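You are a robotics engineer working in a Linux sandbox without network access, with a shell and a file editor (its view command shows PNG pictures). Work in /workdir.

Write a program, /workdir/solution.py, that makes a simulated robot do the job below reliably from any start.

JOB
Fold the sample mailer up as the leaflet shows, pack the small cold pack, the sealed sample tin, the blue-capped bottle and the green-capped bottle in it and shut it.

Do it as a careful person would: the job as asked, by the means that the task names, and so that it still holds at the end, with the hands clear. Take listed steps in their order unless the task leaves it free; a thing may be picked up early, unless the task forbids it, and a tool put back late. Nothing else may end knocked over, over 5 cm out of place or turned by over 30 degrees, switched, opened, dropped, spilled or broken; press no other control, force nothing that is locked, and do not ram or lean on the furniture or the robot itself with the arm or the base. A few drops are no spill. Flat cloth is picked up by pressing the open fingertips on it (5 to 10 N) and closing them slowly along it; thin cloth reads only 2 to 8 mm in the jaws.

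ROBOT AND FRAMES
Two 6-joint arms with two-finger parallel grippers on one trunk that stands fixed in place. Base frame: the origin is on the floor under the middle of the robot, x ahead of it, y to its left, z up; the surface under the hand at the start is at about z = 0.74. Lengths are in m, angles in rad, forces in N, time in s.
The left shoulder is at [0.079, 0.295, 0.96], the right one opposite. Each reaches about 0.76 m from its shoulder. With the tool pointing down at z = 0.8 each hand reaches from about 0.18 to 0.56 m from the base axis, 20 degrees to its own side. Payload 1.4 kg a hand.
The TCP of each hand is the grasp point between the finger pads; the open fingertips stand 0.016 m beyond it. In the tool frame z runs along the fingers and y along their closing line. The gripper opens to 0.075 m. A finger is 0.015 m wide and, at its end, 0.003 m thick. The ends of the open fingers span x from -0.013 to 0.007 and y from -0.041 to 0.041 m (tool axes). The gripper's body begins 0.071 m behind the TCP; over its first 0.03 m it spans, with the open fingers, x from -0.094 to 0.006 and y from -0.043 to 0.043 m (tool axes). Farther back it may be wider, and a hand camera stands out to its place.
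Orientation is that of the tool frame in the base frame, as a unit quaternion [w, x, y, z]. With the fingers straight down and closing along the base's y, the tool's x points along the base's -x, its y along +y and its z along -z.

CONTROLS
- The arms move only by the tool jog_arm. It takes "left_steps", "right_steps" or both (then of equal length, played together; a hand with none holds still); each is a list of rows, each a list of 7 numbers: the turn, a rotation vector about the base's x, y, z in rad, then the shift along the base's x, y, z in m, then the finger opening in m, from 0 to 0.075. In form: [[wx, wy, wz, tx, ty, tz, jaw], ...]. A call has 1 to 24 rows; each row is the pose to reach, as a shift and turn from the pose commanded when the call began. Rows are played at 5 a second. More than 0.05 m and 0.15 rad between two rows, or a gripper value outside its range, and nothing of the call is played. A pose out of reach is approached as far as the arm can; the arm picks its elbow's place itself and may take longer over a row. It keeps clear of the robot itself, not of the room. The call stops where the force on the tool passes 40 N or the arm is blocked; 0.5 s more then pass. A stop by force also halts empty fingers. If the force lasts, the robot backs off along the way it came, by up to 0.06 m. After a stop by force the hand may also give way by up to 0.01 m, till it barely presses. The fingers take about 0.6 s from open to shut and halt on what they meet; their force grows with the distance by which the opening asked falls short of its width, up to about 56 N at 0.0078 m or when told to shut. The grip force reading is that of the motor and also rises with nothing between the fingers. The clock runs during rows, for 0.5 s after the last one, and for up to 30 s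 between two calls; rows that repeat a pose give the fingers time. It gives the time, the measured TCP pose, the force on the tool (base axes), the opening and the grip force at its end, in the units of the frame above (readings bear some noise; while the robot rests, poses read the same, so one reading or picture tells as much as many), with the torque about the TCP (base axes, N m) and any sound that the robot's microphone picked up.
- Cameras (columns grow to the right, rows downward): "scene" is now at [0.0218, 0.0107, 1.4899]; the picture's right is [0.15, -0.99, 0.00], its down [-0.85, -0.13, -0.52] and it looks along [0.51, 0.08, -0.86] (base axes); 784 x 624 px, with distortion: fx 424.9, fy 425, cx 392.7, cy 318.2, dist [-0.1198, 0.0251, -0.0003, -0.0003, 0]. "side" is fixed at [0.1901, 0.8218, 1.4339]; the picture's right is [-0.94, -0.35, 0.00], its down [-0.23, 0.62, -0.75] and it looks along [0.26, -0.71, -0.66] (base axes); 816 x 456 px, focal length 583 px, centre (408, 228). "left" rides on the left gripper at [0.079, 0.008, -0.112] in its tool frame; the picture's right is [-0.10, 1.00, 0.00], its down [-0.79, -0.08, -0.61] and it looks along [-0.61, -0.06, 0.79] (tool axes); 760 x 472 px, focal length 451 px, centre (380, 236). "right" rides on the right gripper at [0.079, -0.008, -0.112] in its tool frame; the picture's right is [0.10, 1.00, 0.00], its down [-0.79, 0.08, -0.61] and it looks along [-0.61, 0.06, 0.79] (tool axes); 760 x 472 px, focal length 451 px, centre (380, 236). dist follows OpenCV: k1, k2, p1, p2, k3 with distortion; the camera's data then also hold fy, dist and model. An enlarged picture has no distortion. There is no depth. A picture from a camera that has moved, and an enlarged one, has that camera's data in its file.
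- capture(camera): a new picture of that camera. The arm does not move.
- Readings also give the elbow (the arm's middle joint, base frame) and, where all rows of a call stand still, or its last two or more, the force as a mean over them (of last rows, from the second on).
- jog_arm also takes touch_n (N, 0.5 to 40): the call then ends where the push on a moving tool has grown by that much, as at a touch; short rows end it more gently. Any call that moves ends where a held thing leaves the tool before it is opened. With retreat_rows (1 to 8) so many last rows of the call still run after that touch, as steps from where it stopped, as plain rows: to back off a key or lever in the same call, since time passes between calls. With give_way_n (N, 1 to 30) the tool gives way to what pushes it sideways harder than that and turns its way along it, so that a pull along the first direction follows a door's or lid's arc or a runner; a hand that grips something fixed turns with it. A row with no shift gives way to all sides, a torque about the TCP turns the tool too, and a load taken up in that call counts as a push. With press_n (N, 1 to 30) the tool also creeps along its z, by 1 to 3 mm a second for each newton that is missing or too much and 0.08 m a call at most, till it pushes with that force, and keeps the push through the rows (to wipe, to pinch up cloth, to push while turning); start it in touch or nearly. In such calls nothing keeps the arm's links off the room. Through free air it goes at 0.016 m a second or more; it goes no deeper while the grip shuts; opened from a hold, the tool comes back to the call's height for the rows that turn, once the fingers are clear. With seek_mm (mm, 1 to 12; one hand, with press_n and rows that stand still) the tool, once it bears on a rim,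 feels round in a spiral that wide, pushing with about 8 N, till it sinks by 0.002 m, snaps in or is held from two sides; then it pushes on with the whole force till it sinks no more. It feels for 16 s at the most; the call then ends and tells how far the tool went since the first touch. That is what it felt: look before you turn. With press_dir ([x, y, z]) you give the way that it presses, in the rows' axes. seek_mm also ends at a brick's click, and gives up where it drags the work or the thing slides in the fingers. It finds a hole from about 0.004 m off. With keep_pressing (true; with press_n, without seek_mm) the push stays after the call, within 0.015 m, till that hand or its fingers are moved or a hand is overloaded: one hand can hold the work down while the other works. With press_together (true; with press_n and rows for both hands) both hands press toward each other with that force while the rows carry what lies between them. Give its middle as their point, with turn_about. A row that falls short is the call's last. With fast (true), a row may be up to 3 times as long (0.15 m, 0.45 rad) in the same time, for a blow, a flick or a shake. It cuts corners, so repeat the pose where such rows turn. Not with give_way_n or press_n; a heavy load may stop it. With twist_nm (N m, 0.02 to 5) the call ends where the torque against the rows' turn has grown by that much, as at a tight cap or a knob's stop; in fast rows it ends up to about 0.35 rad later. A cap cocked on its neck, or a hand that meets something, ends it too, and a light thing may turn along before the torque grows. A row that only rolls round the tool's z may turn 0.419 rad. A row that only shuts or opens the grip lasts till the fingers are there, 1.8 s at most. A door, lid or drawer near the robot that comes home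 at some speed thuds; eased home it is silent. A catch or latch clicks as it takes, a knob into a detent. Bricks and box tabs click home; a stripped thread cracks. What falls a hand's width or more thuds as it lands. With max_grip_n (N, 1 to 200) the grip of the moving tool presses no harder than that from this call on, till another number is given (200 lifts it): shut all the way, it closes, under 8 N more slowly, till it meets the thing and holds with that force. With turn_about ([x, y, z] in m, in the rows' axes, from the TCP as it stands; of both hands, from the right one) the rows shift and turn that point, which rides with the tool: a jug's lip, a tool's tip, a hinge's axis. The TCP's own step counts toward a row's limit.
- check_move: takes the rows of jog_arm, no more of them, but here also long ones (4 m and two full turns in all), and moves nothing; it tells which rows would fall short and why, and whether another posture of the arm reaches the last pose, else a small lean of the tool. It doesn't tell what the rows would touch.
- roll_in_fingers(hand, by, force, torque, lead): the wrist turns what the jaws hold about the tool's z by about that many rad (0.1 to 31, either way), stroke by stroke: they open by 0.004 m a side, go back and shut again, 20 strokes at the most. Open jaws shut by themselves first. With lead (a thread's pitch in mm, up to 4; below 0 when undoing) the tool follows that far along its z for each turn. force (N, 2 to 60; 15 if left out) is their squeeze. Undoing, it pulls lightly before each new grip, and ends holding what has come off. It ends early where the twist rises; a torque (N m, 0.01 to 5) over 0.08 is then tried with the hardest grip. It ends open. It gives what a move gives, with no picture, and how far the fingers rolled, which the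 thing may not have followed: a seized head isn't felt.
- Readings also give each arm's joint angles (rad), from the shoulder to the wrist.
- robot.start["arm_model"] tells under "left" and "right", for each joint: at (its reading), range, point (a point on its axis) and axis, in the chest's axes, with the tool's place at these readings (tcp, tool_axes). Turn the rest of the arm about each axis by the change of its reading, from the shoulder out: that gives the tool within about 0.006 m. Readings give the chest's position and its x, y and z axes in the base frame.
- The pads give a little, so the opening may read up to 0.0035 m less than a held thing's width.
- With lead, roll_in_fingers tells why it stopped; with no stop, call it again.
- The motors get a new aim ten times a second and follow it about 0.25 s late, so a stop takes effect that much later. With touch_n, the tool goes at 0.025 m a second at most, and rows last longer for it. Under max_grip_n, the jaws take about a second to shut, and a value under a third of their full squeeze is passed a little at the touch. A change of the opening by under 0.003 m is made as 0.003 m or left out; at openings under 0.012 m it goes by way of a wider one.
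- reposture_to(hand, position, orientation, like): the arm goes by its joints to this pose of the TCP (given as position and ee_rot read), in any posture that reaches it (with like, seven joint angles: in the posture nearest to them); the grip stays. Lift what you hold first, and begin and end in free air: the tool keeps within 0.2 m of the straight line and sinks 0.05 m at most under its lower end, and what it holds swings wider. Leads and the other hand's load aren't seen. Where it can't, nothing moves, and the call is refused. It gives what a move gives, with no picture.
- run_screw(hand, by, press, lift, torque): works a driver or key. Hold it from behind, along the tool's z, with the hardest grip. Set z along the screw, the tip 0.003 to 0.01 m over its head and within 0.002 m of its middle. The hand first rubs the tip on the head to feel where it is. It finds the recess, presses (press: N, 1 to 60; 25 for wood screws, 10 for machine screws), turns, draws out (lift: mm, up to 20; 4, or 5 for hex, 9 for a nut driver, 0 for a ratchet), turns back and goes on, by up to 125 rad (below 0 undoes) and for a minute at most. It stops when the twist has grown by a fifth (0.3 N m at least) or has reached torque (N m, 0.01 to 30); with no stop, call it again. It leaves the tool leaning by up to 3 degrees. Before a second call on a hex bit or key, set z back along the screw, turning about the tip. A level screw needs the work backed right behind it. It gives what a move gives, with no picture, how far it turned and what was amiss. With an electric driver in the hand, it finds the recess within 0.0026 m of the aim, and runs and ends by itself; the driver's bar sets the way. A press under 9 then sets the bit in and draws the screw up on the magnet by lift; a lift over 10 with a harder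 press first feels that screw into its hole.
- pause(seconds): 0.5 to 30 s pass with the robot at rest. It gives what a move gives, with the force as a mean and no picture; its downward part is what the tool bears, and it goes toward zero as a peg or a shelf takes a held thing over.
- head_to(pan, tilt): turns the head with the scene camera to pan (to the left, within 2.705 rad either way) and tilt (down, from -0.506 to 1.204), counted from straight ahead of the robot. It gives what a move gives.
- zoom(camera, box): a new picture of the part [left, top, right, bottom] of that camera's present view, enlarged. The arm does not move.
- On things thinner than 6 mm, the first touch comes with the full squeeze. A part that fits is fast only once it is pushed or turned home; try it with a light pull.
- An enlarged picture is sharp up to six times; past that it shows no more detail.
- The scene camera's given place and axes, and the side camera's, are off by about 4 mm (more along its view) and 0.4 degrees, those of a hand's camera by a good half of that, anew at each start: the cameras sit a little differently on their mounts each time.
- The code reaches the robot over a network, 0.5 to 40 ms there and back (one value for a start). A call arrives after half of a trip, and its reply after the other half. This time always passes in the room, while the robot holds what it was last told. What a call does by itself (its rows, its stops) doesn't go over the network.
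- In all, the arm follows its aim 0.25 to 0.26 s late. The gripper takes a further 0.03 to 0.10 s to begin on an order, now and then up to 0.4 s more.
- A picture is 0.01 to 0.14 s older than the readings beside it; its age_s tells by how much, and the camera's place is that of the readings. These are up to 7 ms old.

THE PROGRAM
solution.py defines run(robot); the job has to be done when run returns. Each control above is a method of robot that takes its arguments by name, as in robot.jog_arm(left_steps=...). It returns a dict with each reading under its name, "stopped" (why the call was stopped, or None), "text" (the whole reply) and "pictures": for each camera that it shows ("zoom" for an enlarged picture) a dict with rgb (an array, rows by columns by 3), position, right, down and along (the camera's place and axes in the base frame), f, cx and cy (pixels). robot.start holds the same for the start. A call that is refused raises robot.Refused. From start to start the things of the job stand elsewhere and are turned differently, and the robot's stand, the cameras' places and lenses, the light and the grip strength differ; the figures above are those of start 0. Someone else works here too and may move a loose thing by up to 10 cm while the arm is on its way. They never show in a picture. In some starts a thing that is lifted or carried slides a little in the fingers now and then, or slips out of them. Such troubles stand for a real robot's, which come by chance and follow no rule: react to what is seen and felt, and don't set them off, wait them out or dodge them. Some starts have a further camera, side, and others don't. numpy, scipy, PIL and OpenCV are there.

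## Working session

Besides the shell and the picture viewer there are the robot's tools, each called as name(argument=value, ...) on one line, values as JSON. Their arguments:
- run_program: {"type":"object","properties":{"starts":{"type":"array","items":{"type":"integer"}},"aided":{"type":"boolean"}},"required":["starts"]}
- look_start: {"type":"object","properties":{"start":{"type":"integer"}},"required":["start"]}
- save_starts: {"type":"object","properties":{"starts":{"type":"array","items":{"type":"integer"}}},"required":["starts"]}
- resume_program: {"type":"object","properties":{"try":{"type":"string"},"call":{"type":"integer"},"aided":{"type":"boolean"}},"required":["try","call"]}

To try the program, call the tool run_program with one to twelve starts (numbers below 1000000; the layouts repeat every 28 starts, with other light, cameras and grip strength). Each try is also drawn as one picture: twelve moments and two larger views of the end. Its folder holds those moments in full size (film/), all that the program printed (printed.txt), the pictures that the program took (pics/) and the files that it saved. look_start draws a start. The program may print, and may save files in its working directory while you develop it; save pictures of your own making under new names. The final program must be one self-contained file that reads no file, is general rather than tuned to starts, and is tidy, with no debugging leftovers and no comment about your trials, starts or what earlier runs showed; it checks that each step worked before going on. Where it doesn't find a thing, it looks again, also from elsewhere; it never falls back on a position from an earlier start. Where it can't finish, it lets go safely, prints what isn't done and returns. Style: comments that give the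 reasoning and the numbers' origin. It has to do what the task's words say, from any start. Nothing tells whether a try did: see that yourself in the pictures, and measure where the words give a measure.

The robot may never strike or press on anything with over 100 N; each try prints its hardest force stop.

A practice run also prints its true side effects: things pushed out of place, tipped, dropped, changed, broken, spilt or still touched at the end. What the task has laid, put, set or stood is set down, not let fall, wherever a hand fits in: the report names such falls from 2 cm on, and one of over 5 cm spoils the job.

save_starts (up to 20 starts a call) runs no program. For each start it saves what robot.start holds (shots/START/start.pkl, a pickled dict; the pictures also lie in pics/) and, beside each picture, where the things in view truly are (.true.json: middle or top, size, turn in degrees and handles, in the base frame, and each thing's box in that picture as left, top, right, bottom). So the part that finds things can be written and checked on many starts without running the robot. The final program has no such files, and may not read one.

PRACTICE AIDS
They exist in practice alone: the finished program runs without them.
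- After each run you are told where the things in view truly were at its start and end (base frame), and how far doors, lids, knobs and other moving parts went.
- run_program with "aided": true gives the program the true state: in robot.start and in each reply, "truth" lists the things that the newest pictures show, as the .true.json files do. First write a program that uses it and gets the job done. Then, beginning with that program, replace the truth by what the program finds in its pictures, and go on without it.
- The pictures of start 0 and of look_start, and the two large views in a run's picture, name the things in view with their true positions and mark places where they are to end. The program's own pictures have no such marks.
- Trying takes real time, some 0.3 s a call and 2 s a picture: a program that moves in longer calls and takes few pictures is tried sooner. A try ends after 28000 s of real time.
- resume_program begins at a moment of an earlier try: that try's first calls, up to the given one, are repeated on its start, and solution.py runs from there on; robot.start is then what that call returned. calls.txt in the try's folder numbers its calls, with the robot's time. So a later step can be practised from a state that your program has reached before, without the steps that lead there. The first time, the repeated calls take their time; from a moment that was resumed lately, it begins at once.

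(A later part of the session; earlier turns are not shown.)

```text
truly, parts that move: sample mailer left lid wing turns from 90 (shut) to 0 (open) degrees: 0 at the start, 0 to 154.1 on the way, 89.1 at the end; sample mailer left back ear turns from 90 (shut) to 0 (open) degrees: 0 at the start, -73.5 to 141.4 on the way, 89.5 at the end; sample mailer lid turns from 90 (shut) to 0 (open) degrees: -0 at the start, -43.2 to 91.5 on the way, 91.5 at the end; sample mailer left wall top turns from 90 (shut) to 0 (open) degrees: -0 at the start, -0.1 to 99.4 on the way, 90.4 at the end; sample mailer left outer wall turns from 90 (shut) to 0 (open) degrees: -0 at the start, -0 to 90.4 on the way, 89.6 at the end; sample mailer left inner wall turns from 90 (shut) to 0 (open) degrees: 0 at the start, 0 to 99.2 on the way, 88.9 at the end; sample mailer back wall turns from 90 (shut) to 0 (open) degrees: -0 at the start, -0.1 to 159.6 on the way, 91 at the end; sample mailer tuck flap turns from 90 (shut) to 0 (open) degrees: -0 at the start, -0 to 117 on the way, 88.1 at the end
The mailer is folded, packed and shut.

start 718: the program ran to its end; ended at 1261 s after 689 calls; force stops 0; side effects: none; picture: runs/096_start718/film.png
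truly, at the start (base frame, m): sample mailer middle [0.309, 0.067, 0.741], turned -106.0 degrees; small cold pack middle [0.626, -0.233, 0.749], turned -179.0 degrees; sample mailer inside top [0.313, 0.066, 0.743], turned -106.0 degrees; sealed sample tin middle [0.47, -0.227, 0.751], turned 24.0 degrees; blue-capped bottle middle [0.514, 0.249, 0.753], turned 149.0 degrees; green-capped bottle middle [0.365, 0.4, 0.753], turned 114.0 degrees; sample mailer left outer wall middle [0.347, 0.197, 0.741], turned to -0.0 degrees (shut 90.0, open 0.0); sample mailer left wall top middle [0.357, 0.232, 0.741], turned to 0.0 degrees (shut 90.0, open 0.0); sample mailer left back ear middle [0.425, 0.162, 0.741], turned to 0.0 degrees (shut 90.0, open 0.0); sample mailer left inner wall middle [0.367, 0.266, 0.741], turned to 0.0 degrees (shut 90.0, open 0.0); sample mailer left front ear middle [0.262, 0.209, 0.741], turned to -0.0 degrees (shut 90.0, open 0.0); sample mailer back wall middle [0.392, 0.043, 0.741], turned to -0.0 degrees (shut 90.0, open 0.0); sample mailer front wall middle [0.226, 0.091, 0.741], turned to 0.0 degrees (shut 90.0, open 0.0); sample mailer right outer wall middle [0.271, -0.064, 0.741], turned to -0.0 degrees (shut 90.0, open 0.0); sample mailer left lid wing middle [0.506, 0.131, 0.741], turned to 0.0 degrees (shut 90.0, open 0.0); sample mailer right wall top middle [0.261, -0.098, 0.741], turned to 0.0 degrees (shut 90.0, open 0.0)
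truly, at the end (base frame, m): sample mailer middle [0.442, -0.002, 0.741], turned -90.0 degrees; small cold pack middle [0.45, -0.029, 0.752], turned -179.0 degrees; sample mailer inside top [0.446, -0.002, 0.743], turned -90.0 degrees; sealed sample tin middle [0.445, 0.021, 0.754], turned 11.0 degrees; blue-capped bottle middle [0.447, -0.068, 0.756], turned 179.0 degrees; green-capped bottle middle [0.45, 0.069, 0.756], turned 180.0 degrees; sample mailer left wall top middle [0.441, 0.098, 0.807], turned to 88.8 degrees (shut 90.0, open 0.0); sample mailer right wall top middle [0.443, -0.102, 0.807], turned to 90.4 degrees (shut 90.0, open 0.0); sample mailer left front ear middle [0.41, 0.098, 0.773], turned to 89.5 degrees (shut 90.0, open 0.0); sample mailer right front ear middle [0.412, -0.103, 0.773], turned to 89.5 degrees (shut 90.0, open 0.0); sample mailer left outer wall middle [0.441, 0.101, 0.774], turned to 89.6 degrees (shut 90.0, open 0.0); sample mailer right outer wall middle [0.443, -0.106, 0.774], turned to 89.6 degrees (shut 90.0, open 0.0)
truly, parts that move: sample mailer left outer wall turns from 90 (shut) to 0 (open) degrees: -0 at the start, -0 to 90.4 on the way, 89.6 at the end; sample mailer left wall top turns from 90 (shut) to 0 (open) degrees: 0 at the start, -0.1 to 99.4 on the way, 88.8 at the end; sample mailer left back ear turns from 90 (shut) to 0 (open) degrees: 0 at the start, -69 to 148.4 on the way, 89.5 at the end; sample mailer left inner wall turns from 90 (shut) to 0 (open) degrees: 0 at the start, -0.1 to 113.9 on the way, 90.4 at the end; sample mailer left front ear turns from 90 (shut) to 0 (open) degrees: -0 at the start, -76 to 143.6 on the way, 89.5 at the end; sample mailer back wall turns from 90 (shut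) to 0 (open) degrees: -0 at the start, -0 to 158.3 on the way, 91 at the end; sample mailer front wall turns from 90 (shut) to 0 (open) degrees: 0 at the start, 0 to 160.4 on the way, 89.3 at the end; sample mailer right outer wall turns from 90 (shut) to 0 (open) degrees: -0 at the start, -0 to 90.4 on the way, 89.6 at the end
The mailer is folded, packed and shut.

start 719: the program ran to its end; ended at 1232 s after 668 calls; force stops 0; side effects: none; picture: runs/096_start719/film.png
truly, at the start (base frame, m): sample mailer middle [0.395, 0.035, 0.741], turned -74.0 degrees; small cold pack middle [0.493, -0.297, 0.749], turned -12.0 degrees; sample mailer inside top [0.399, 0.036, 0.743], turned -74.0 degrees; sealed sample tin middle [0.375, -0.266, 0.751], turned 4.0 degrees; blue-capped bottle middle [0.288, 0.288, 0.753], turned -134.0 degrees; green-capped bottle middle [0.484, 0.424, 0.753], turned 104.0 degrees; sample mailer left outer wall middle [0.357, 0.165, 0.741], turned to -0.0 degrees (shut 90.0, open 0.0); sample mailer right front ear middle [0.348, -0.108, 0.741], turned to -0.0 degrees (shut 90.0, open 0.0); sample mailer left wall top middle [0.347, 0.2, 0.741], turned to 0.0 degrees (shut 90.0, open 0.0); sample mailer left inner wall middle [0.337, 0.233, 0.741], turned to 0.0 degrees (shut 90.0, open 0.0); sample mailer front wall middle [0.312, 0.01, 0.741], turned to 0.0 degrees (shut 90.0, open 0.0); sample mailer left back ear middle [0.442, 0.177, 0.741], turned to 0.0 degrees (shut 90.0, open 0.0); sample mailer left front ear middle [0.278, 0.13, 0.741], turned to -0.0 degrees (shut 90.0, open 0.0); sample mailer right outer wall middle [0.433, -0.096, 0.741], turned to -0.0 degrees (shut 90.0, open 0.0);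 sample mailer right wall top middle [0.443, -0.13, 0.741], turned to 0.0 degrees (shut 90.0, open 0.0); sample mailer right inner wall middle [0.453, -0.164, 0.741], turned to 0.0 degrees (shut 90.0, open 0.0)
truly, at the end (base frame, m): sample mailer middle [0.43, -0.004, 0.741], turned -88.0 degrees; small cold pack middle [0.438, -0.033, 0.752], turned 4.0 degrees; sample mailer inside top [0.434, -0.004, 0.743], turned -88.0 degrees; sealed sample tin middle [0.433, 0.017, 0.754], turned -4.0 degrees; blue-capped bottle middle [0.435, -0.073, 0.756], turned -176.0 degrees; green-capped bottle middle [0.432, 0.065, 0.756], turned 3.0 degrees; sample mailer left wall top middle [0.426, 0.096, 0.807], turned to 89.7 degrees (shut 90.0, open 0.0); sample mailer right wall top middle [0.434, -0.104, 0.807], turned to 90.3 degrees (shut 90.0, open 0.0); sample mailer left front ear middle [0.396, 0.095, 0.773], turned to 89.5 degrees (shut 90.0, open 0.0); sample mailer right front ear middle [0.403, -0.105, 0.773], turned to 89.5 degrees (shut 90.0, open 0.0); sample mailer left outer wall middle [0.426, 0.1, 0.774], turned to 89.6 degrees (shut 90.0, open 0.0); sample mailer right outer wall middle [0.434, -0.107, 0.774], turned to 89.6 degrees (shut 90.0, open 0.0)
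truly, parts that move: sample mailer left outer wall turns from 90 (shut) to 0 (open) degrees: -0 at the start, -0 to 90.4 on the way, 89.6 at the end; sample mailer right front ear turns from 90 (shut) to 0 (open) degrees: -0 at the start, -75.9 to 144 on the way, 89.5 at the end; sample mailer left wall top turns from 90 (shut) to 0 (open) degrees: 0 at the start, 0 to 99.1 on the way, 89.7 at the end; sample mailer left inner wall turns from 90 (shut) to 0 (open) degrees: 0 at the start, 0 to 110.8 on the way, 89.6 at the end; sample mailer front wall turns from 90 (shut) to 0 (open) degrees: 0 at the start, 0 to 160.4 on the way, 89.3 at the end; sample mailer left back ear turns from 90 (shut) to 0 (open) degrees: 0 at the start, -73.4 to 146 on the way, 89.5 at the end; sample mailer left front ear turns from 90 (shut) to 0 (open) degrees: -0 at the start, -75.9 to 142.1 on the way, 89.5 at the end; sample mailer right outer wall turns from 90 (shut) to 0 (open) degrees: -0 at the start, -0 to 90.4 on the way, 89.6 at the end
The mailer is folded, packed and shut.

start 720: the program ran to its end; ended at 1180 s after 644 calls; force stops 0; side effects: none; picture: runs/096_start720/film.png
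truly, at the start (base frame, m): sample mailer middle [0.455, 0.021, 0.741], turned -63.0 degrees; small cold pack middle [0.65, -0.297, 0.749], turned 163.0 degrees; sample mailer inside top [0.458, 0.023, 0.743], turned -63.0 degrees; sealed sample tin middle [0.474, -0.266, 0.751], turned 67.0 degrees; blue-capped bottle middle [0.438, 0.311, 0.753], turned -48.0 degrees; green-capped bottle middle [0.645, 0.295, 0.753], turned 48.0 degrees; sample mailer left inner wall middle [0.36, 0.205, 0.741], turned to 0.0 degrees (shut 90.0, open 0.0); sample mailer left wall top middle [0.376, 0.174, 0.741], turned to 0.0 degrees (shut 90.0, open 0.0); sample mailer right front ear middle [0.436, -0.128, 0.741], turned to -0.0 degrees (shut 90.0, open 0.0); sample mailer left outer wall middle [0.392, 0.142, 0.741], turned to -0.0 degrees (shut 90.0, open 0.0)
truly, at the end (base frame, m): sample mailer middle [0.435, -0.001, 0.741], turned -92.0 degrees; small cold pack middle [0.442, -0.03, 0.752], turned 176.0 degrees; sample mailer inside top [0.439, -0.001, 0.743], turned -92.0 degrees; sealed sample tin middle [0.445, 0.021, 0.754], turned 59.0 degrees; blue-capped bottle middle [0.438, -0.069, 0.756], turned -5.0 degrees; green-capped bottle middle [0.445, 0.067, 0.756], turned -3.0 degrees; sample mailer right wall top middle [0.432, -0.101, 0.806], turned to 90.5 degrees (shut 90.0, open 0.0); sample mailer right front ear middle [0.402, -0.1, 0.773], turned to 89.5 degrees (shut 90.0, open 0.0); sample mailer left wall top middle [0.439, 0.1, 0.807], turned to 90.0 degrees (shut 90.0, open 0.0); sample mailer right outer wall middle [0.432, -0.104, 0.774], turned to 89.6 degrees (shut 90.0, open 0.0); sample mailer left front ear middle [0.408, 0.101, 0.773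], turned to 89.5 degrees (shut 90.0, open 0.0); sample mailer right inner wall middle [0.432, -0.097, 0.774], turned to 88.9 degrees (shut 90.0, open 0.0); sample mailer right lid wing middle [0.434, -0.093, 0.78], turned to 89.1 degrees (shut 90.0, open 0.0); sample mailer left outer wall middle [0.439, 0.103, 0.774], turned to 89.6 degrees (shut 90.0, open 0.0)
truly, parts that move: sample mailer left inner wall turns from 90 (shut) to 0 (open) degrees: 0 at the start, 0 to 104.6 on the way, 89.3 at the end; sample mailer left wall top turns from 90 (shut) to 0 (open) degrees: 0 at the start, 0 to 99.3 on the way, 90 at the end; sample mailer right front ear turns from 90 (shut) to 0 (open) degrees: -0 at the start, -74.6 to 145.1 on the way, 89.5 at the end; sample mailer left outer wall turns from 90 (shut) to 0 (open) degrees: -0 at the start, -0.4 to 90.4 on the way, 89.6 at the end; sample mailer left back ear turns from 90 (shut) to 0 (open) degrees: 0 at the start, -74.1 to 147.6 on the way, 89.5 at the end; sample mailer left lid wing turns from 90 (shut) to 0 (open) degrees: 0 at the start, 0 to 154.7 on the way, 89 at the end; sample mailer left front ear turns from 90 (shut) to 0 (open) degrees: -0 at the start, -74.6 to 144.2 on the way, 89.5 at the end; sample mailer back wall turns from 90 (shut) to 0 (open) degrees: -0 at the start, -0.2 to 159.8 on the way, 91.1 at the end
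The mailer is folded, packed and shut.

start 721: the program ran to its end; ended at 1218 s after 644 calls; force stops 1, the hardest at 40 N; side effects: none; picture: runs/096_start721/film.png
truly, at the start (base frame, m): sample mailer middle [0.395, -0.074, 0.741], turned -94.0 degrees; small cold pack middle [0.509, -0.423, 0.749], turned -117.0 degrees; sample mailer inside top [0.399, -0.074, 0.743], turned -94.0 degrees; sealed sample tin middle [0.357, -0.401, 0.751], turned -38.0 degrees; blue-capped bottle middle [0.371, 0.256, 0.753], turned 127.0 degrees; green-capped bottle middle [0.465, 0.243, 0.753], turned -45.0 degrees; sample mailer left front ear middle [0.32, 0.056, 0.741], turned to -0.0 degrees (shut 90.0, open 0.0); sample mailer left outer wall middle [0.406, 0.062, 0.741], turned to -0.0 degrees (shut 90.0, open 0.0); sample mailer left wall top middle [0.408, 0.098, 0.741], turned to 0.0 degrees (shut 90.0, open 0.0); sample mailer left inner wall middle [0.411, 0.133, 0.741], turned to 0.0 degrees (shut 90.0, open 0.0); sample mailer front wall middle [0.309, -0.067, 0.741], turned to 0.0 degrees (shut 90.0, open 0.0); sample mailer left back ear middle [0.489, 0.043, 0.741], turned to 0.0 degrees (shut 90.0, open 0.0); sample mailer right front ear middle [0.301, -0.191, 0.741], turned to -0.0 degrees (shut 90.0, open 0.0); sample mailer right wall top middle [0.382, -0.245, 0.741], turned to 0.0 degrees (shut 90.0, open 0.0); sample mailer right outer wall middle [0.385, -0.209, 0.741], turned to -0.0 degrees (shut 90.0, open 0.0); sample mailer right inner wall middle [0.38, -0.28, 0.741], turned to 0.0 degrees (shut 90.0, open 0.0)
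truly, at the end (base frame, m): sample mailer middle [0.426, -0.012, 0.741], turned -87.0 degrees; small cold pack middle [0.436, -0.038, 0.752], turned -179.0 degrees; sample mailer inside top [0.43, -0.012, 0.743], turned -87.0 degrees; sealed sample tin middle [0.439, 0.013, 0.754], turned -19.0 degrees; blue-capped bottle middle [0.433, -0.077, 0.756], turned -179.0 degrees; green-capped bottle middle [0.425, 0.057, 0.756], turned 1.0 degrees; sample mailer right wall top middle [0.431, -0.113, 0.807], turned to 89.6 degrees (shut 90.0, open 0.0); sample mailer right front ear middle [0.4, -0.114, 0.773], turned to 89.5 degrees (shut 90.0, open 0.0); sample mailer right outer wall middle [0.431, -0.116, 0.774], turned to 89.6 degrees (shut 90.0, open 0.0); sample mailer right inner wall middle [0.43, -0.109, 0.775], turned to 89.7 degrees (shut 90.0, open 0.0); sample mailer right lid wing middle [0.432, -0.105, 0.78], turned to 89.3 degrees (shut 90.0, open 0.0); sample mailer left wall top middle [0.421, 0.088, 0.807], turned to 89.6 degrees (shut 90.0, open 0.0); sample mailer right back ear middle [0.46, -0.111, 0.772], turned to 89.5 degrees (shut 90.0, open 0.0); sample mailer left front ear middle [0.39, 0.086, 0.773], turned to 89.5 degrees (shut 90.0, open 0.0)
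truly, parts that move: sample mailer left front ear turns from 90 (shut) to 0 (open) degrees: -0 at the start, -75.1 to 145.5 on the way, 89.5 at the end; sample mailer left outer wall turns from 90 (shut) to 0 (open) degrees: -0 at the start, -0 to 90.4 on the way, 89.6 at the end; sample mailer left wall top turns from 90 (shut) to 0 (open) degrees: 0 at the start, 0 to 99.3 on the way, 89.6 at the end; sample mailer left inner wall turns from 90 (shut) to 0 (open) degrees: 0 at the start, -0.1 to 109 on the way, 89.7 at the end; sample mailer front wall turns from 90 (shut) to 0 (open) degrees: 0 at the start, 0 to 160.1 on the way, 89.3 at the end; sample mailer left back ear turns from 90 (shut) to 0 (open) degrees: 0 at the start, -72.7 to 147.4 on the way, 89.5 at the end; sample mailer right front ear turns from 90 (shut) to 0 (open) degrees: -0 at the start, -75.1 to 146.1 on the way, 89.5 at the end; sample mailer right wall top turns from 90 (shut) to 0 (open) degrees: 0 at the start, 0 to 99.7 on the way, 89.6 at the end
The mailer is folded, packed and shut.

start 722: the program ran to its end; ended at 1199 s after 656 calls; force stops 0; side effects: none; picture: runs/096_start722/film.png
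truly, at the start (base frame, m): sample mailer middle [0.437, -0.089, 0.741], turned -103.0 degrees; small cold pack middle [0.603, -0.332, 0.749], turned -40.0 degrees; sample mailer inside top [0.441, -0.089, 0.743], turned -103.0 degrees; sealed sample tin middle [0.656, -0.474, 0.751], turned 82.0 degrees; blue-capped bottle middle [0.355, 0.22, 0.753], turned 56.0 degrees; green-capped bottle middle [0.629, 0.157, 0.753], turned 167.0 degrees; sample mailer left front ear middle [0.383, 0.051, 0.741], turned to -0.0 degrees (shut 90.0, open 0.0); sample mailer front wall middle [0.353, -0.069, 0.741], turned to 0.0 degrees (shut 90.0, open 0.0); sample mailer left outer wall middle [0.468, 0.044, 0.741], turned to -0.0 degrees (shut 90.0, open 0.0); sample mailer left wall top middle [0.476, 0.079, 0.741], turned to 0.0 degrees (shut 90.0, open 0.0); sample mailer left inner wall middle [0.485, 0.113, 0.741], turned to 0.0 degrees (shut 90.0, open 0.0); sample mailer right front ear middle [0.326, -0.19, 0.741], turned to -0.0 degrees (shut 90.0, open 0.0); sample mailer left back ear middle [0.548, 0.013, 0.741], turned to 0.0 degrees (shut 90.0, open 0.0); sample mailer back wall middle [0.522, -0.108, 0.741], turned to -0.0 degrees (shut 90.0, open 0.0); sample mailer right outer wall middle [0.406, -0.221, 0.741], turned to -0.0 degrees (shut 90.0, open 0.0); sample mailer right inner wall middle [0.39, -0.29, 0.741], turned to 0.0 degrees (shut 90.0, open 0.0)
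truly, at the end (base frame, m): sample mailer middle [0.419, -0.011, 0.741], turned -87.0 degrees; small cold pack middle [0.43, -0.039, 0.752], turned 3.0 degrees; sample mailer inside top [0.423, -0.011, 0.743], turned -87.0 degrees; sealed sample tin middle [0.427, 0.012, 0.754], turned 99.0 degrees; blue-capped bottle middle [0.427, -0.078, 0.756], turned 3.0 degrees; green-capped bottle middle [0.424, 0.059, 0.756], turned -177.0 degrees; sample mailer right wall top middle [0.425, -0.111, 0.807], turned to 90.1 degrees (shut 90.0, open 0.0); sample mailer right front ear middle [0.395, -0.113, 0.773], turned to 89.5 degrees (shut 90.0, open 0.0); sample mailer left wall top middle [0.413, 0.089, 0.807], turned to 89.9 degrees (shut 90.0, open 0.0); sample mailer right outer wall middle [0.426, -0.114, 0.774], turned to 89.6 degrees (shut 90.0, open 0.0); sample mailer right inner wall middle [0.425, -0.107, 0.775], turned to 89.2 degrees (shut 90.0, open 0.0); sample mailer right lid wing middle [0.426, -0.103, 0.78], turned to 89.1 degrees (shut 90.0, open 0.0); sample mailer left front ear middle [0.383, 0.087, 0.773], turned to 89.5 degrees (shut 90.0, open 0.0); sample mailer left outer wall middle [0.413, 0.092, 0.774], turned to 89.6 degrees (shut 90.0, open 0.0)
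truly, parts that move: sample mailer left front ear turns from 90 (shut) to 0 (open) degrees: -0 at the start, -74.5 to 146.1 on the way, 89.5 at the end; sample mailer front wall turns from 90 (shut) to 0 (open) degrees: 0 at the start, 0 to 160 on the way, 89.3 at the end; sample mailer left outer wall turns from 90 (shut) to 0 (open) degrees: -0 at the start, -0.5 to 90.4 on the way, 89.6 at the end; sample mailer left wall top turns from 90 (shut) to 0 (open) degrees: 0 at the start, 0 to 98.8 on the way, 89.9 at the end; sample mailer left inner wall turns from 90 (shut) to 0 (open) degrees: 0 at the start, 0 to 108.1 on the way, 89.4 at the end; sample mailer right front ear turns from 90 (shut) to 0 (open) degrees: -0 at the start, -74.5 to 146.8 on the way, 89.5 at the end; sample mailer left back ear turns from 90 (shut) to 0 (open) degrees: 0 at the start, -74.6 to 146 on the way, 89.5 at the end; sample mailer back wall turns from 90 (shut) to 0 (open) degrees: -0 at the start, -0.2 to 160 on the way, 91 at the end
The mailer is folded, packed and shut.

start 723: the program ran to its end; ended at 1329 s after 723 calls; force stops 0; side effects: none; picture: runs/096_start723/film.png
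truly, at the start (base frame, m): sample mailer middle [0.336, -0.022, 0.741], turned -140.0 degrees; small cold pack middle [0.505, -0.315, 0.749], turned 17.0 degrees; sample mailer inside top [0.339, -0.025, 0.743], turned -140.0 degrees; sealed sample tin middle [0.279, -0.296, 0.751], turned -109.0 degrees; blue-capped bottle middle [0.259, 0.283, 0.753], turned -39.0 degrees; green-capped bottle middle [0.421, 0.367, 0.753], turned 65.0 degrees; sample mailer right lid wing middle [0.358, -0.228, 0.741], turned to 0.0 degrees (shut 90.0, open 0.0); sample mailer right back ear middle [0.296, -0.166, 0.741], turned to 0.0 degrees (shut 90.0, open 0.0); sample mailer left front ear middle [0.377, 0.123, 0.741], turned to -0.0 degrees (shut 90.0, open 0.0); sample mailer front wall middle [0.281, 0.044, 0.741], turned to 0.0 degrees (shut 90.0, open 0.0); sample mailer back wall middle [0.392, -0.088, 0.741], turned to -0.0 degrees (shut 90.0, open 0.0); sample mailer lid middle [0.447, -0.153, 0.741], turned to -0.0 degrees (shut 90.0, open 0.0); sample mailer left outer wall middle [0.441, 0.066, 0.741], turned to -0.0 degrees (shut 90.0, open 0.0); sample mailer right outer wall middle [0.232, -0.109, 0.741], turned to -0.0 degrees (shut 90.0, open 0.0); sample mailer tuck flap middle [0.499, -0.215, 0.741], turned to -0.0 degrees (shut 90.0, open 0.0); sample mailer left wall top middle [0.468, 0.089, 0.741], turned to 0.0 degrees (shut 90.0, open 0.0)
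truly, at the end (base frame, m): sample mailer middle [0.433, 0.0, 0.741], turned -89.0 degrees; small cold pack middle [0.438, -0.026, 0.752], turned -1.0 degrees; sample mailer inside top [0.437, 0.0, 0.743], turned -89.0 degrees; sealed sample tin middle [0.438, 0.025, 0.754], turned -110.0 degrees; blue-capped bottle middle [0.443, -0.066, 0.756], turned -1.0 degrees; green-capped bottle middle [0.437, 0.07, 0.756], turned 0.0 degrees; sample mailer right wall top middle [0.434, -0.1, 0.807], turned to 89.7 degrees (shut 90.0, open 0.0); sample mailer right front ear middle [0.404, -0.1, 0.773], turned to 89.5 degrees (shut 90.0, open 0.0); sample mailer left wall top middle [0.432, 0.1, 0.807], turned to 90.1 degrees (shut 90.0, open 0.0); sample mailer right outer wall middle [0.435, -0.103, 0.774], turned to 89.6 degrees (shut 90.0, open 0.0); sample mailer left front ear middle [0.401, 0.1, 0.773], turned to 89.5 degrees (shut 90.0, open 0.0); sample mailer left outer wall middle [0.432, 0.104, 0.774], turned to 89.6 degrees (shut 90.0, open 0.0); sample mailer right inner wall middle [0.434, -0.096, 0.775], turned to 89.6 degrees (shut 90.0, open 0.0); sample mailer right lid wing middle [0.436, -0.092, 0.78], turned to 89.5 degrees (shut 90.0, open 0.0)
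truly, parts that move: sample mailer right lid wing turns from 90 (shut) to 0 (open) degrees: 0 at the start, -6.2 to 155.8 on the way, 89.5 at the end; sample mailer right back ear turns from 90 (shut) to 0 (open) degrees: 0 at the start, -75.8 to 143.7 on the way, 89.5 at the end; sample mailer left front ear turns from 90 (shut) to 0 (open) degrees: -0 at the start, -76.2 to 147.4 on the way, 89.5 at the end; sample mailer front wall turns from 90 (shut) to 0 (open) degrees: 0 at the start, -0.5 to 160.5 on the way, 89.3 at the end; sample mailer back wall turns from 90 (shut) to 0 (open) degrees: -0 at the start, -0.1 to 160.4 on the way, 91 at the end; sample mailer lid turns from 90 (shut) to 0 (open) degrees: -0 at the start, -44.1 to 91.5 on the way, 91.5 at the end; sample mailer left outer wall turns from 90 (shut) to 0 (open) degrees: -0 at the start, -0 to 90.4 on the way, 89.6 at the end; sample mailer right outer wall turns from 90 (shut) to 0 (open) degrees: -0 at the start, -0 to 90.4 on the way, 89.6 at the end
The mailer is folded, packed and shut.
```

```bash
cd /workdir; cat dev/mont.py; cat dev/contents.py; python3 dev/contents.py 096 712 713 714 715 716 717 718 719 720 721 722 723; cp /tmp/m.png /tmp/contents.png; for s in 712 713 714 715 716 717 718 719 720 721 722 723; do ls runs/096_start$s/pics/*zoom.png | sort -V | tail -1; done
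```

```text
import sys
from PIL import Image, ImageDraw
# usage: mont.py cols width files...
cols=int(sys.argv[1]); w=int(sys.argv[2]); fs=sys.argv[3:]
ims=[Image.open(f).convert('RGB') for f in fs]
ims=[i.resize((w,int(i.size[1]*w/i.size[0])),Image.LANCZOS) for i in ims]
rows=[ims[k:k+cols] for k in range(0,len(ims),cols)]
H=sum(max(i.size[1] for i in r) for r in rows)
W=Image.new('RGB',(cols*w,H)); y=0; k=0
for r in rows:
    for c,i in enumerate(r):
        W.paste(i,(c*w,y)); ImageDraw.Draw(W).text((c*w+3,y+3),fs[k].split('/')[-1][:-4],fill=(255,255,0)); k+=1
    y+=max(i.size[1] for i in r)
W.save('/tmp/m.png')
import glob,json,sys,shutil,subprocess
run=sys.argv[1]; out=[]
for s in sys.argv[2:]:
    n=lambda f:int(f.split('/')[-1].split('_')[0])
    fs=sorted(glob.glob(f'runs/{run}_start{s}/pics/*zoom.json'),key=n)
    F=[json.load(open(f))['f'] for f in fs]
    k=max(i for i in range(len(fs)-2) if F[i]>2150 and F[i+1]<2000 and F[i+2]<2100)
    shutil.copy(fs[k][:-4]+'png',f'/tmp/in_{s}.png'); out.append(f'/tmp/in_{s}.png')
subprocess.run(['python3','dev/mont.py','4','400']+out)
runs/096_start712/pics/792_zoom.png
runs/096_start713/pics/721_zoom.png
runs/096_start714/pics/742_zoom.png
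runs/096_start715/pics/729_zoom.png
runs/096_start716/pics/727_zoom.png
runs/096_start717/pics/741_zoom.png
runs/096_start718/pics/747_zoom.png
runs/096_start719/pics/724_zoom.png
runs/096_start720/pics/701_zoom.png
runs/096_start721/pics/700_zoom.png
runs/096_start722/pics/711_zoom.png
runs/096_start723/pics/782_zoom.png
```

```bash
cd /workdir; fs=""; for s in 712 713 714 715 716 717 718 719 720 721 722 723; do f=$(ls runs/096_start$s/pics/*zoom.png | sort -V | tail -1); cp $f /tmp/end_$s.png; fs="$fs /tmp/end_$s.png"; done; python3 dev/mont.py 4 400 $fs; cp /tmp/m.png /tmp/ends.png
```

```text
(no output)
```

View /tmp/contents.png

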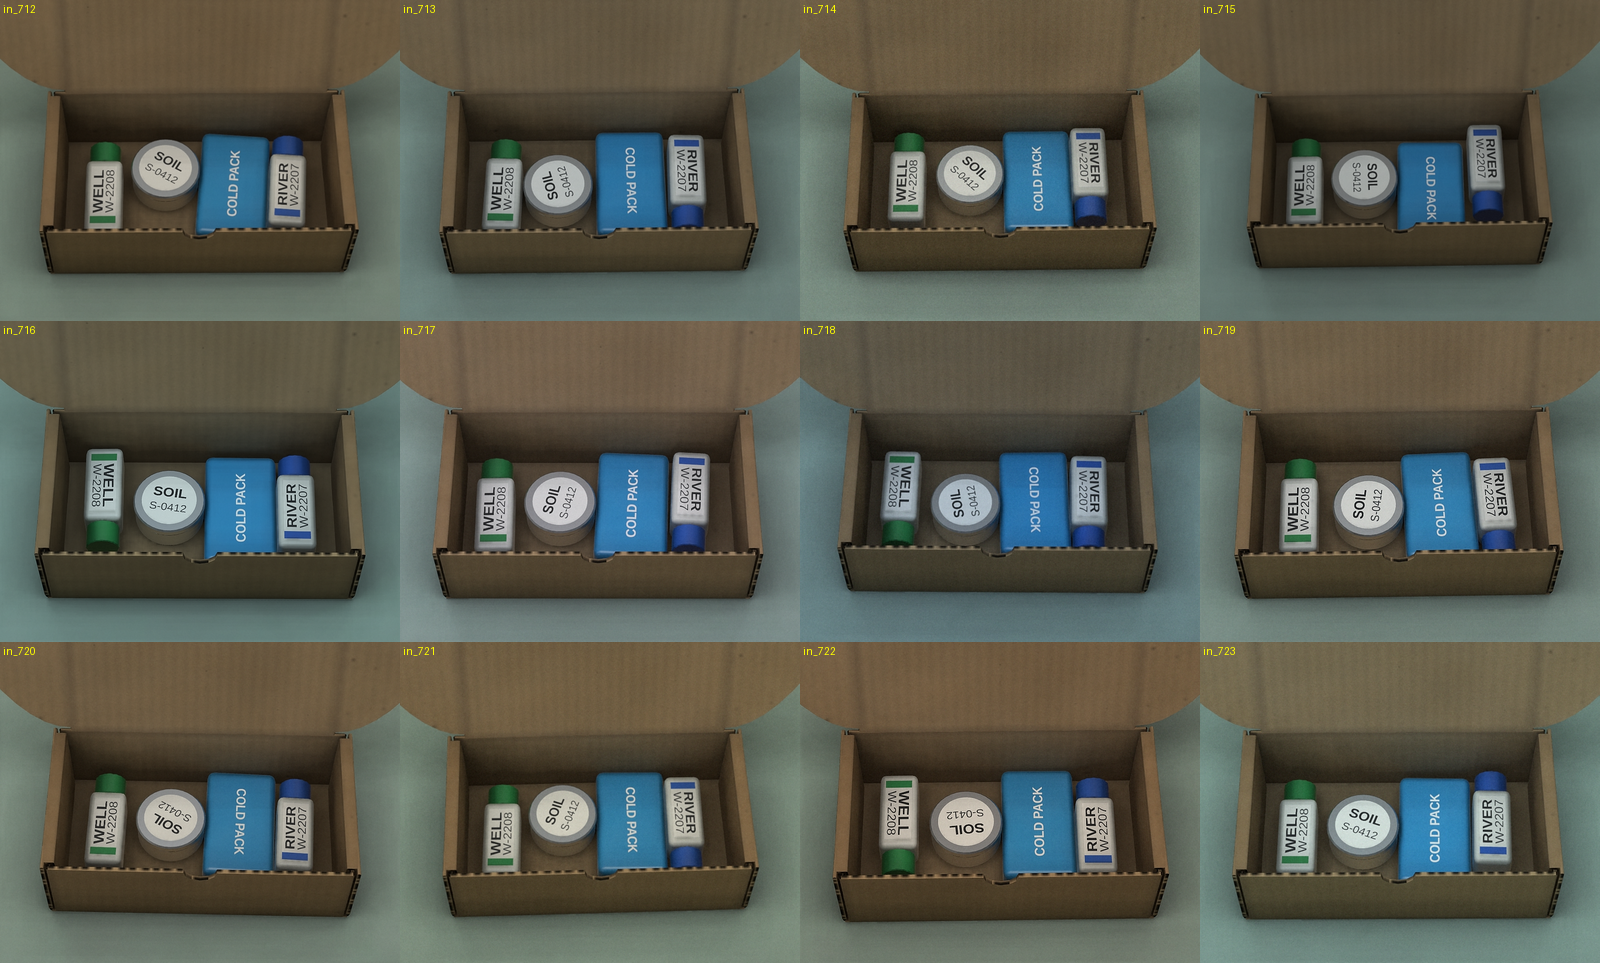

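View /tmp/ends.png

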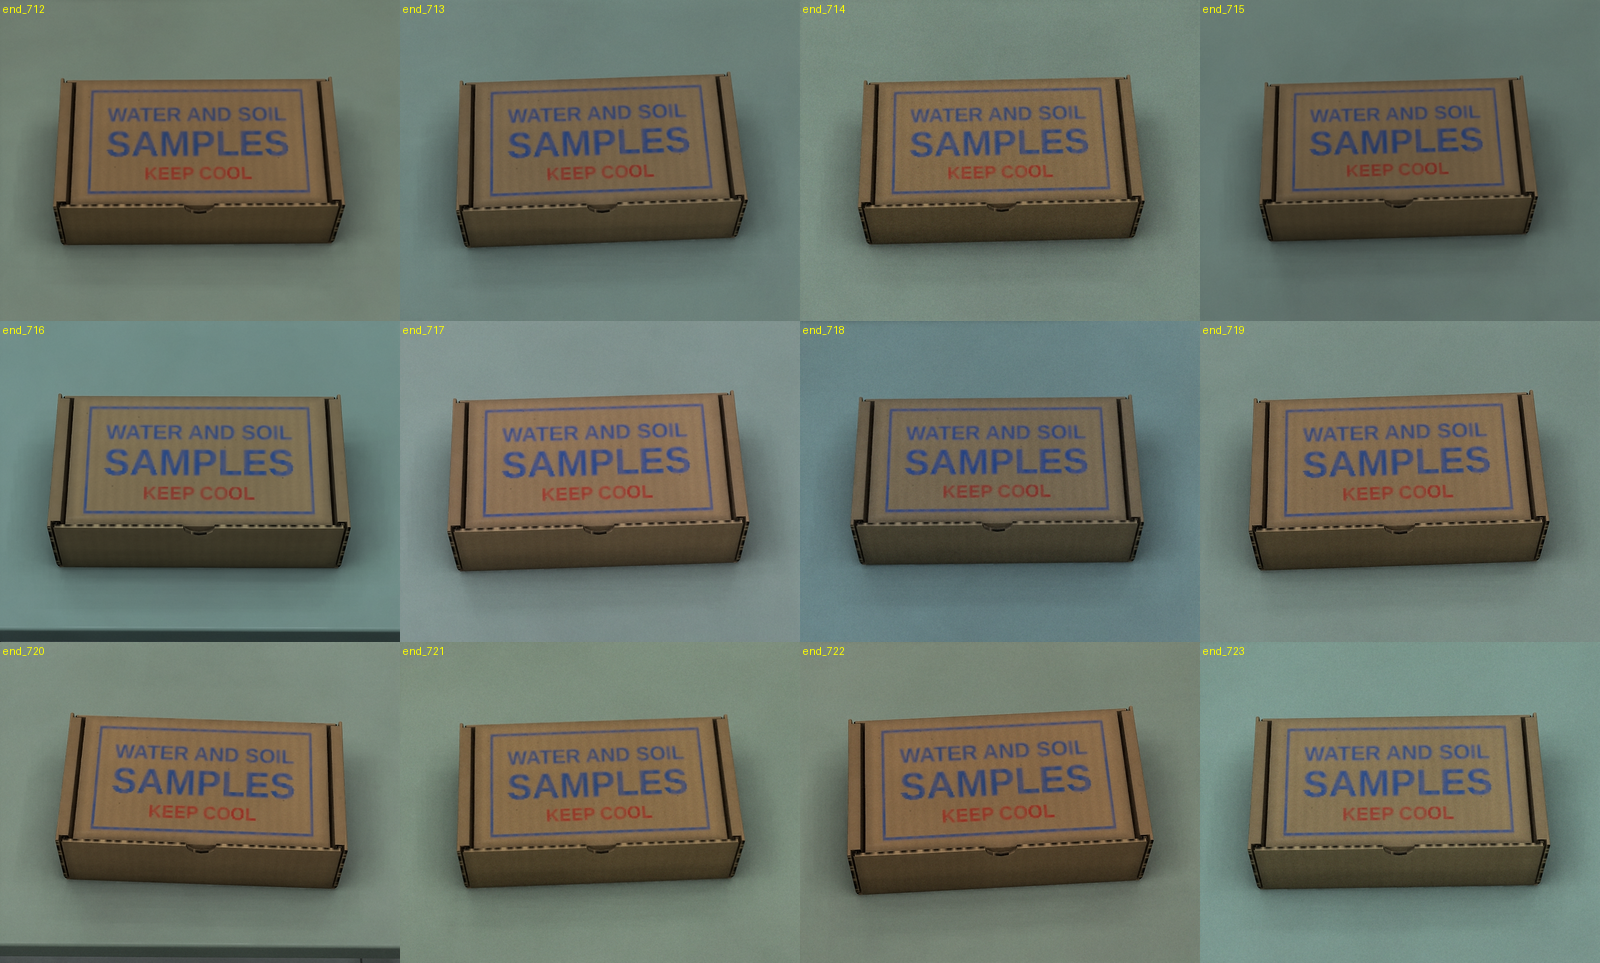

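```bash
cd /workdir; md5sum solution.py dev/old/final_1030.py; head -3 runs/096_start721/calls.txt; for s in 712 713 714 715 716 717 718 719 720 721 722 723; do echo "== $s"; grep -i "stop\|left the\|thud\|slip\|refus" runs/096_start$s/calls.txt | cut -c1-220 | head; cat runs/096_start$s/printed.txt | head -3; done; ls runs/096_start721 runs/096_start721/film; grep -n -i "start [0-9]\|trial\|earlier run\|debug\|todo" solution.py
```

```text
a3a3842af825ca193b5a04f4a5750647  solution.py
a3a3842af825ca193b5a04f4a5750647  dev/old/final_1030.py
1 2.6 s jog_arm
2 3.8 s head_to
3 3.8 s capture
== 712
The mailer is folded, packed and shut.
== 713
The mailer is folded, packed and shut.
== 714
The mailer is folded, packed and shut.
== 715
The mailer is folded, packed and shut.
== 716
The mailer is folded, packed and shut.
== 717
The mailer is folded, packed and shut.
== 718
The mailer is folded, packed and shut.
== 719
The mailer is folded, packed and shut.
== 720
The mailer is folded, packed and shut.
== 721
The mailer is folded, packed and shut.
== 722
The mailer is folded, packed and shut.
== 723
The mailer is folded, packed and shut.
runs/096_start721:
calls.txt
film
film.png
pics
printed.txt
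solution.py

runs/096_start721/film:
00_0s.png
01_34s.png
02_76s.png
03_111s.png
04_164s.png
05_231s.png
06_376s.png
07_570s.png
08_757s.png
09_896s.png
10_1048s.png
11_1218s.png
```

View /workdir/runs/096_start721/film.png

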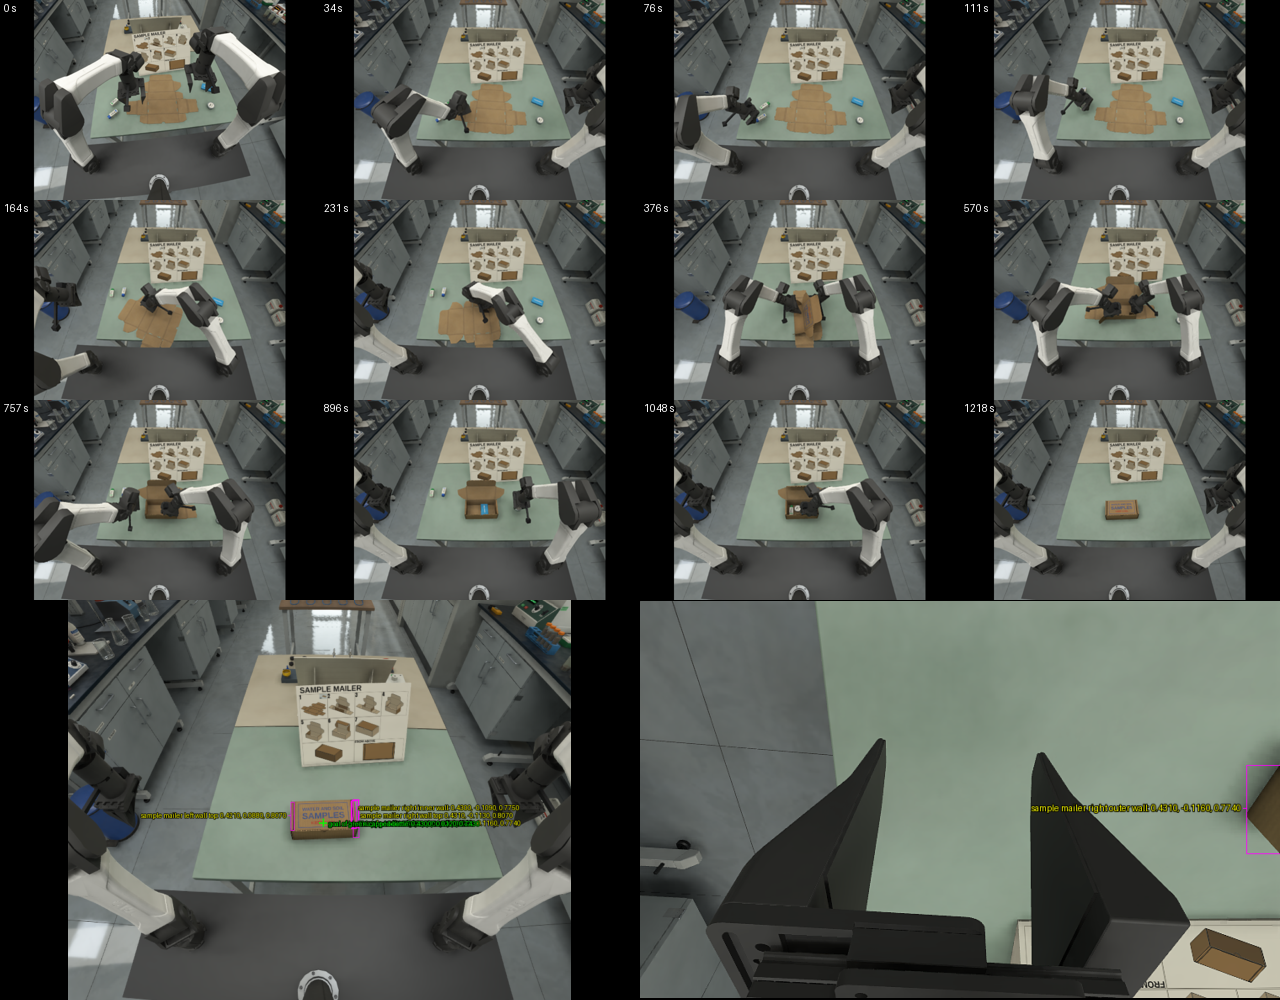

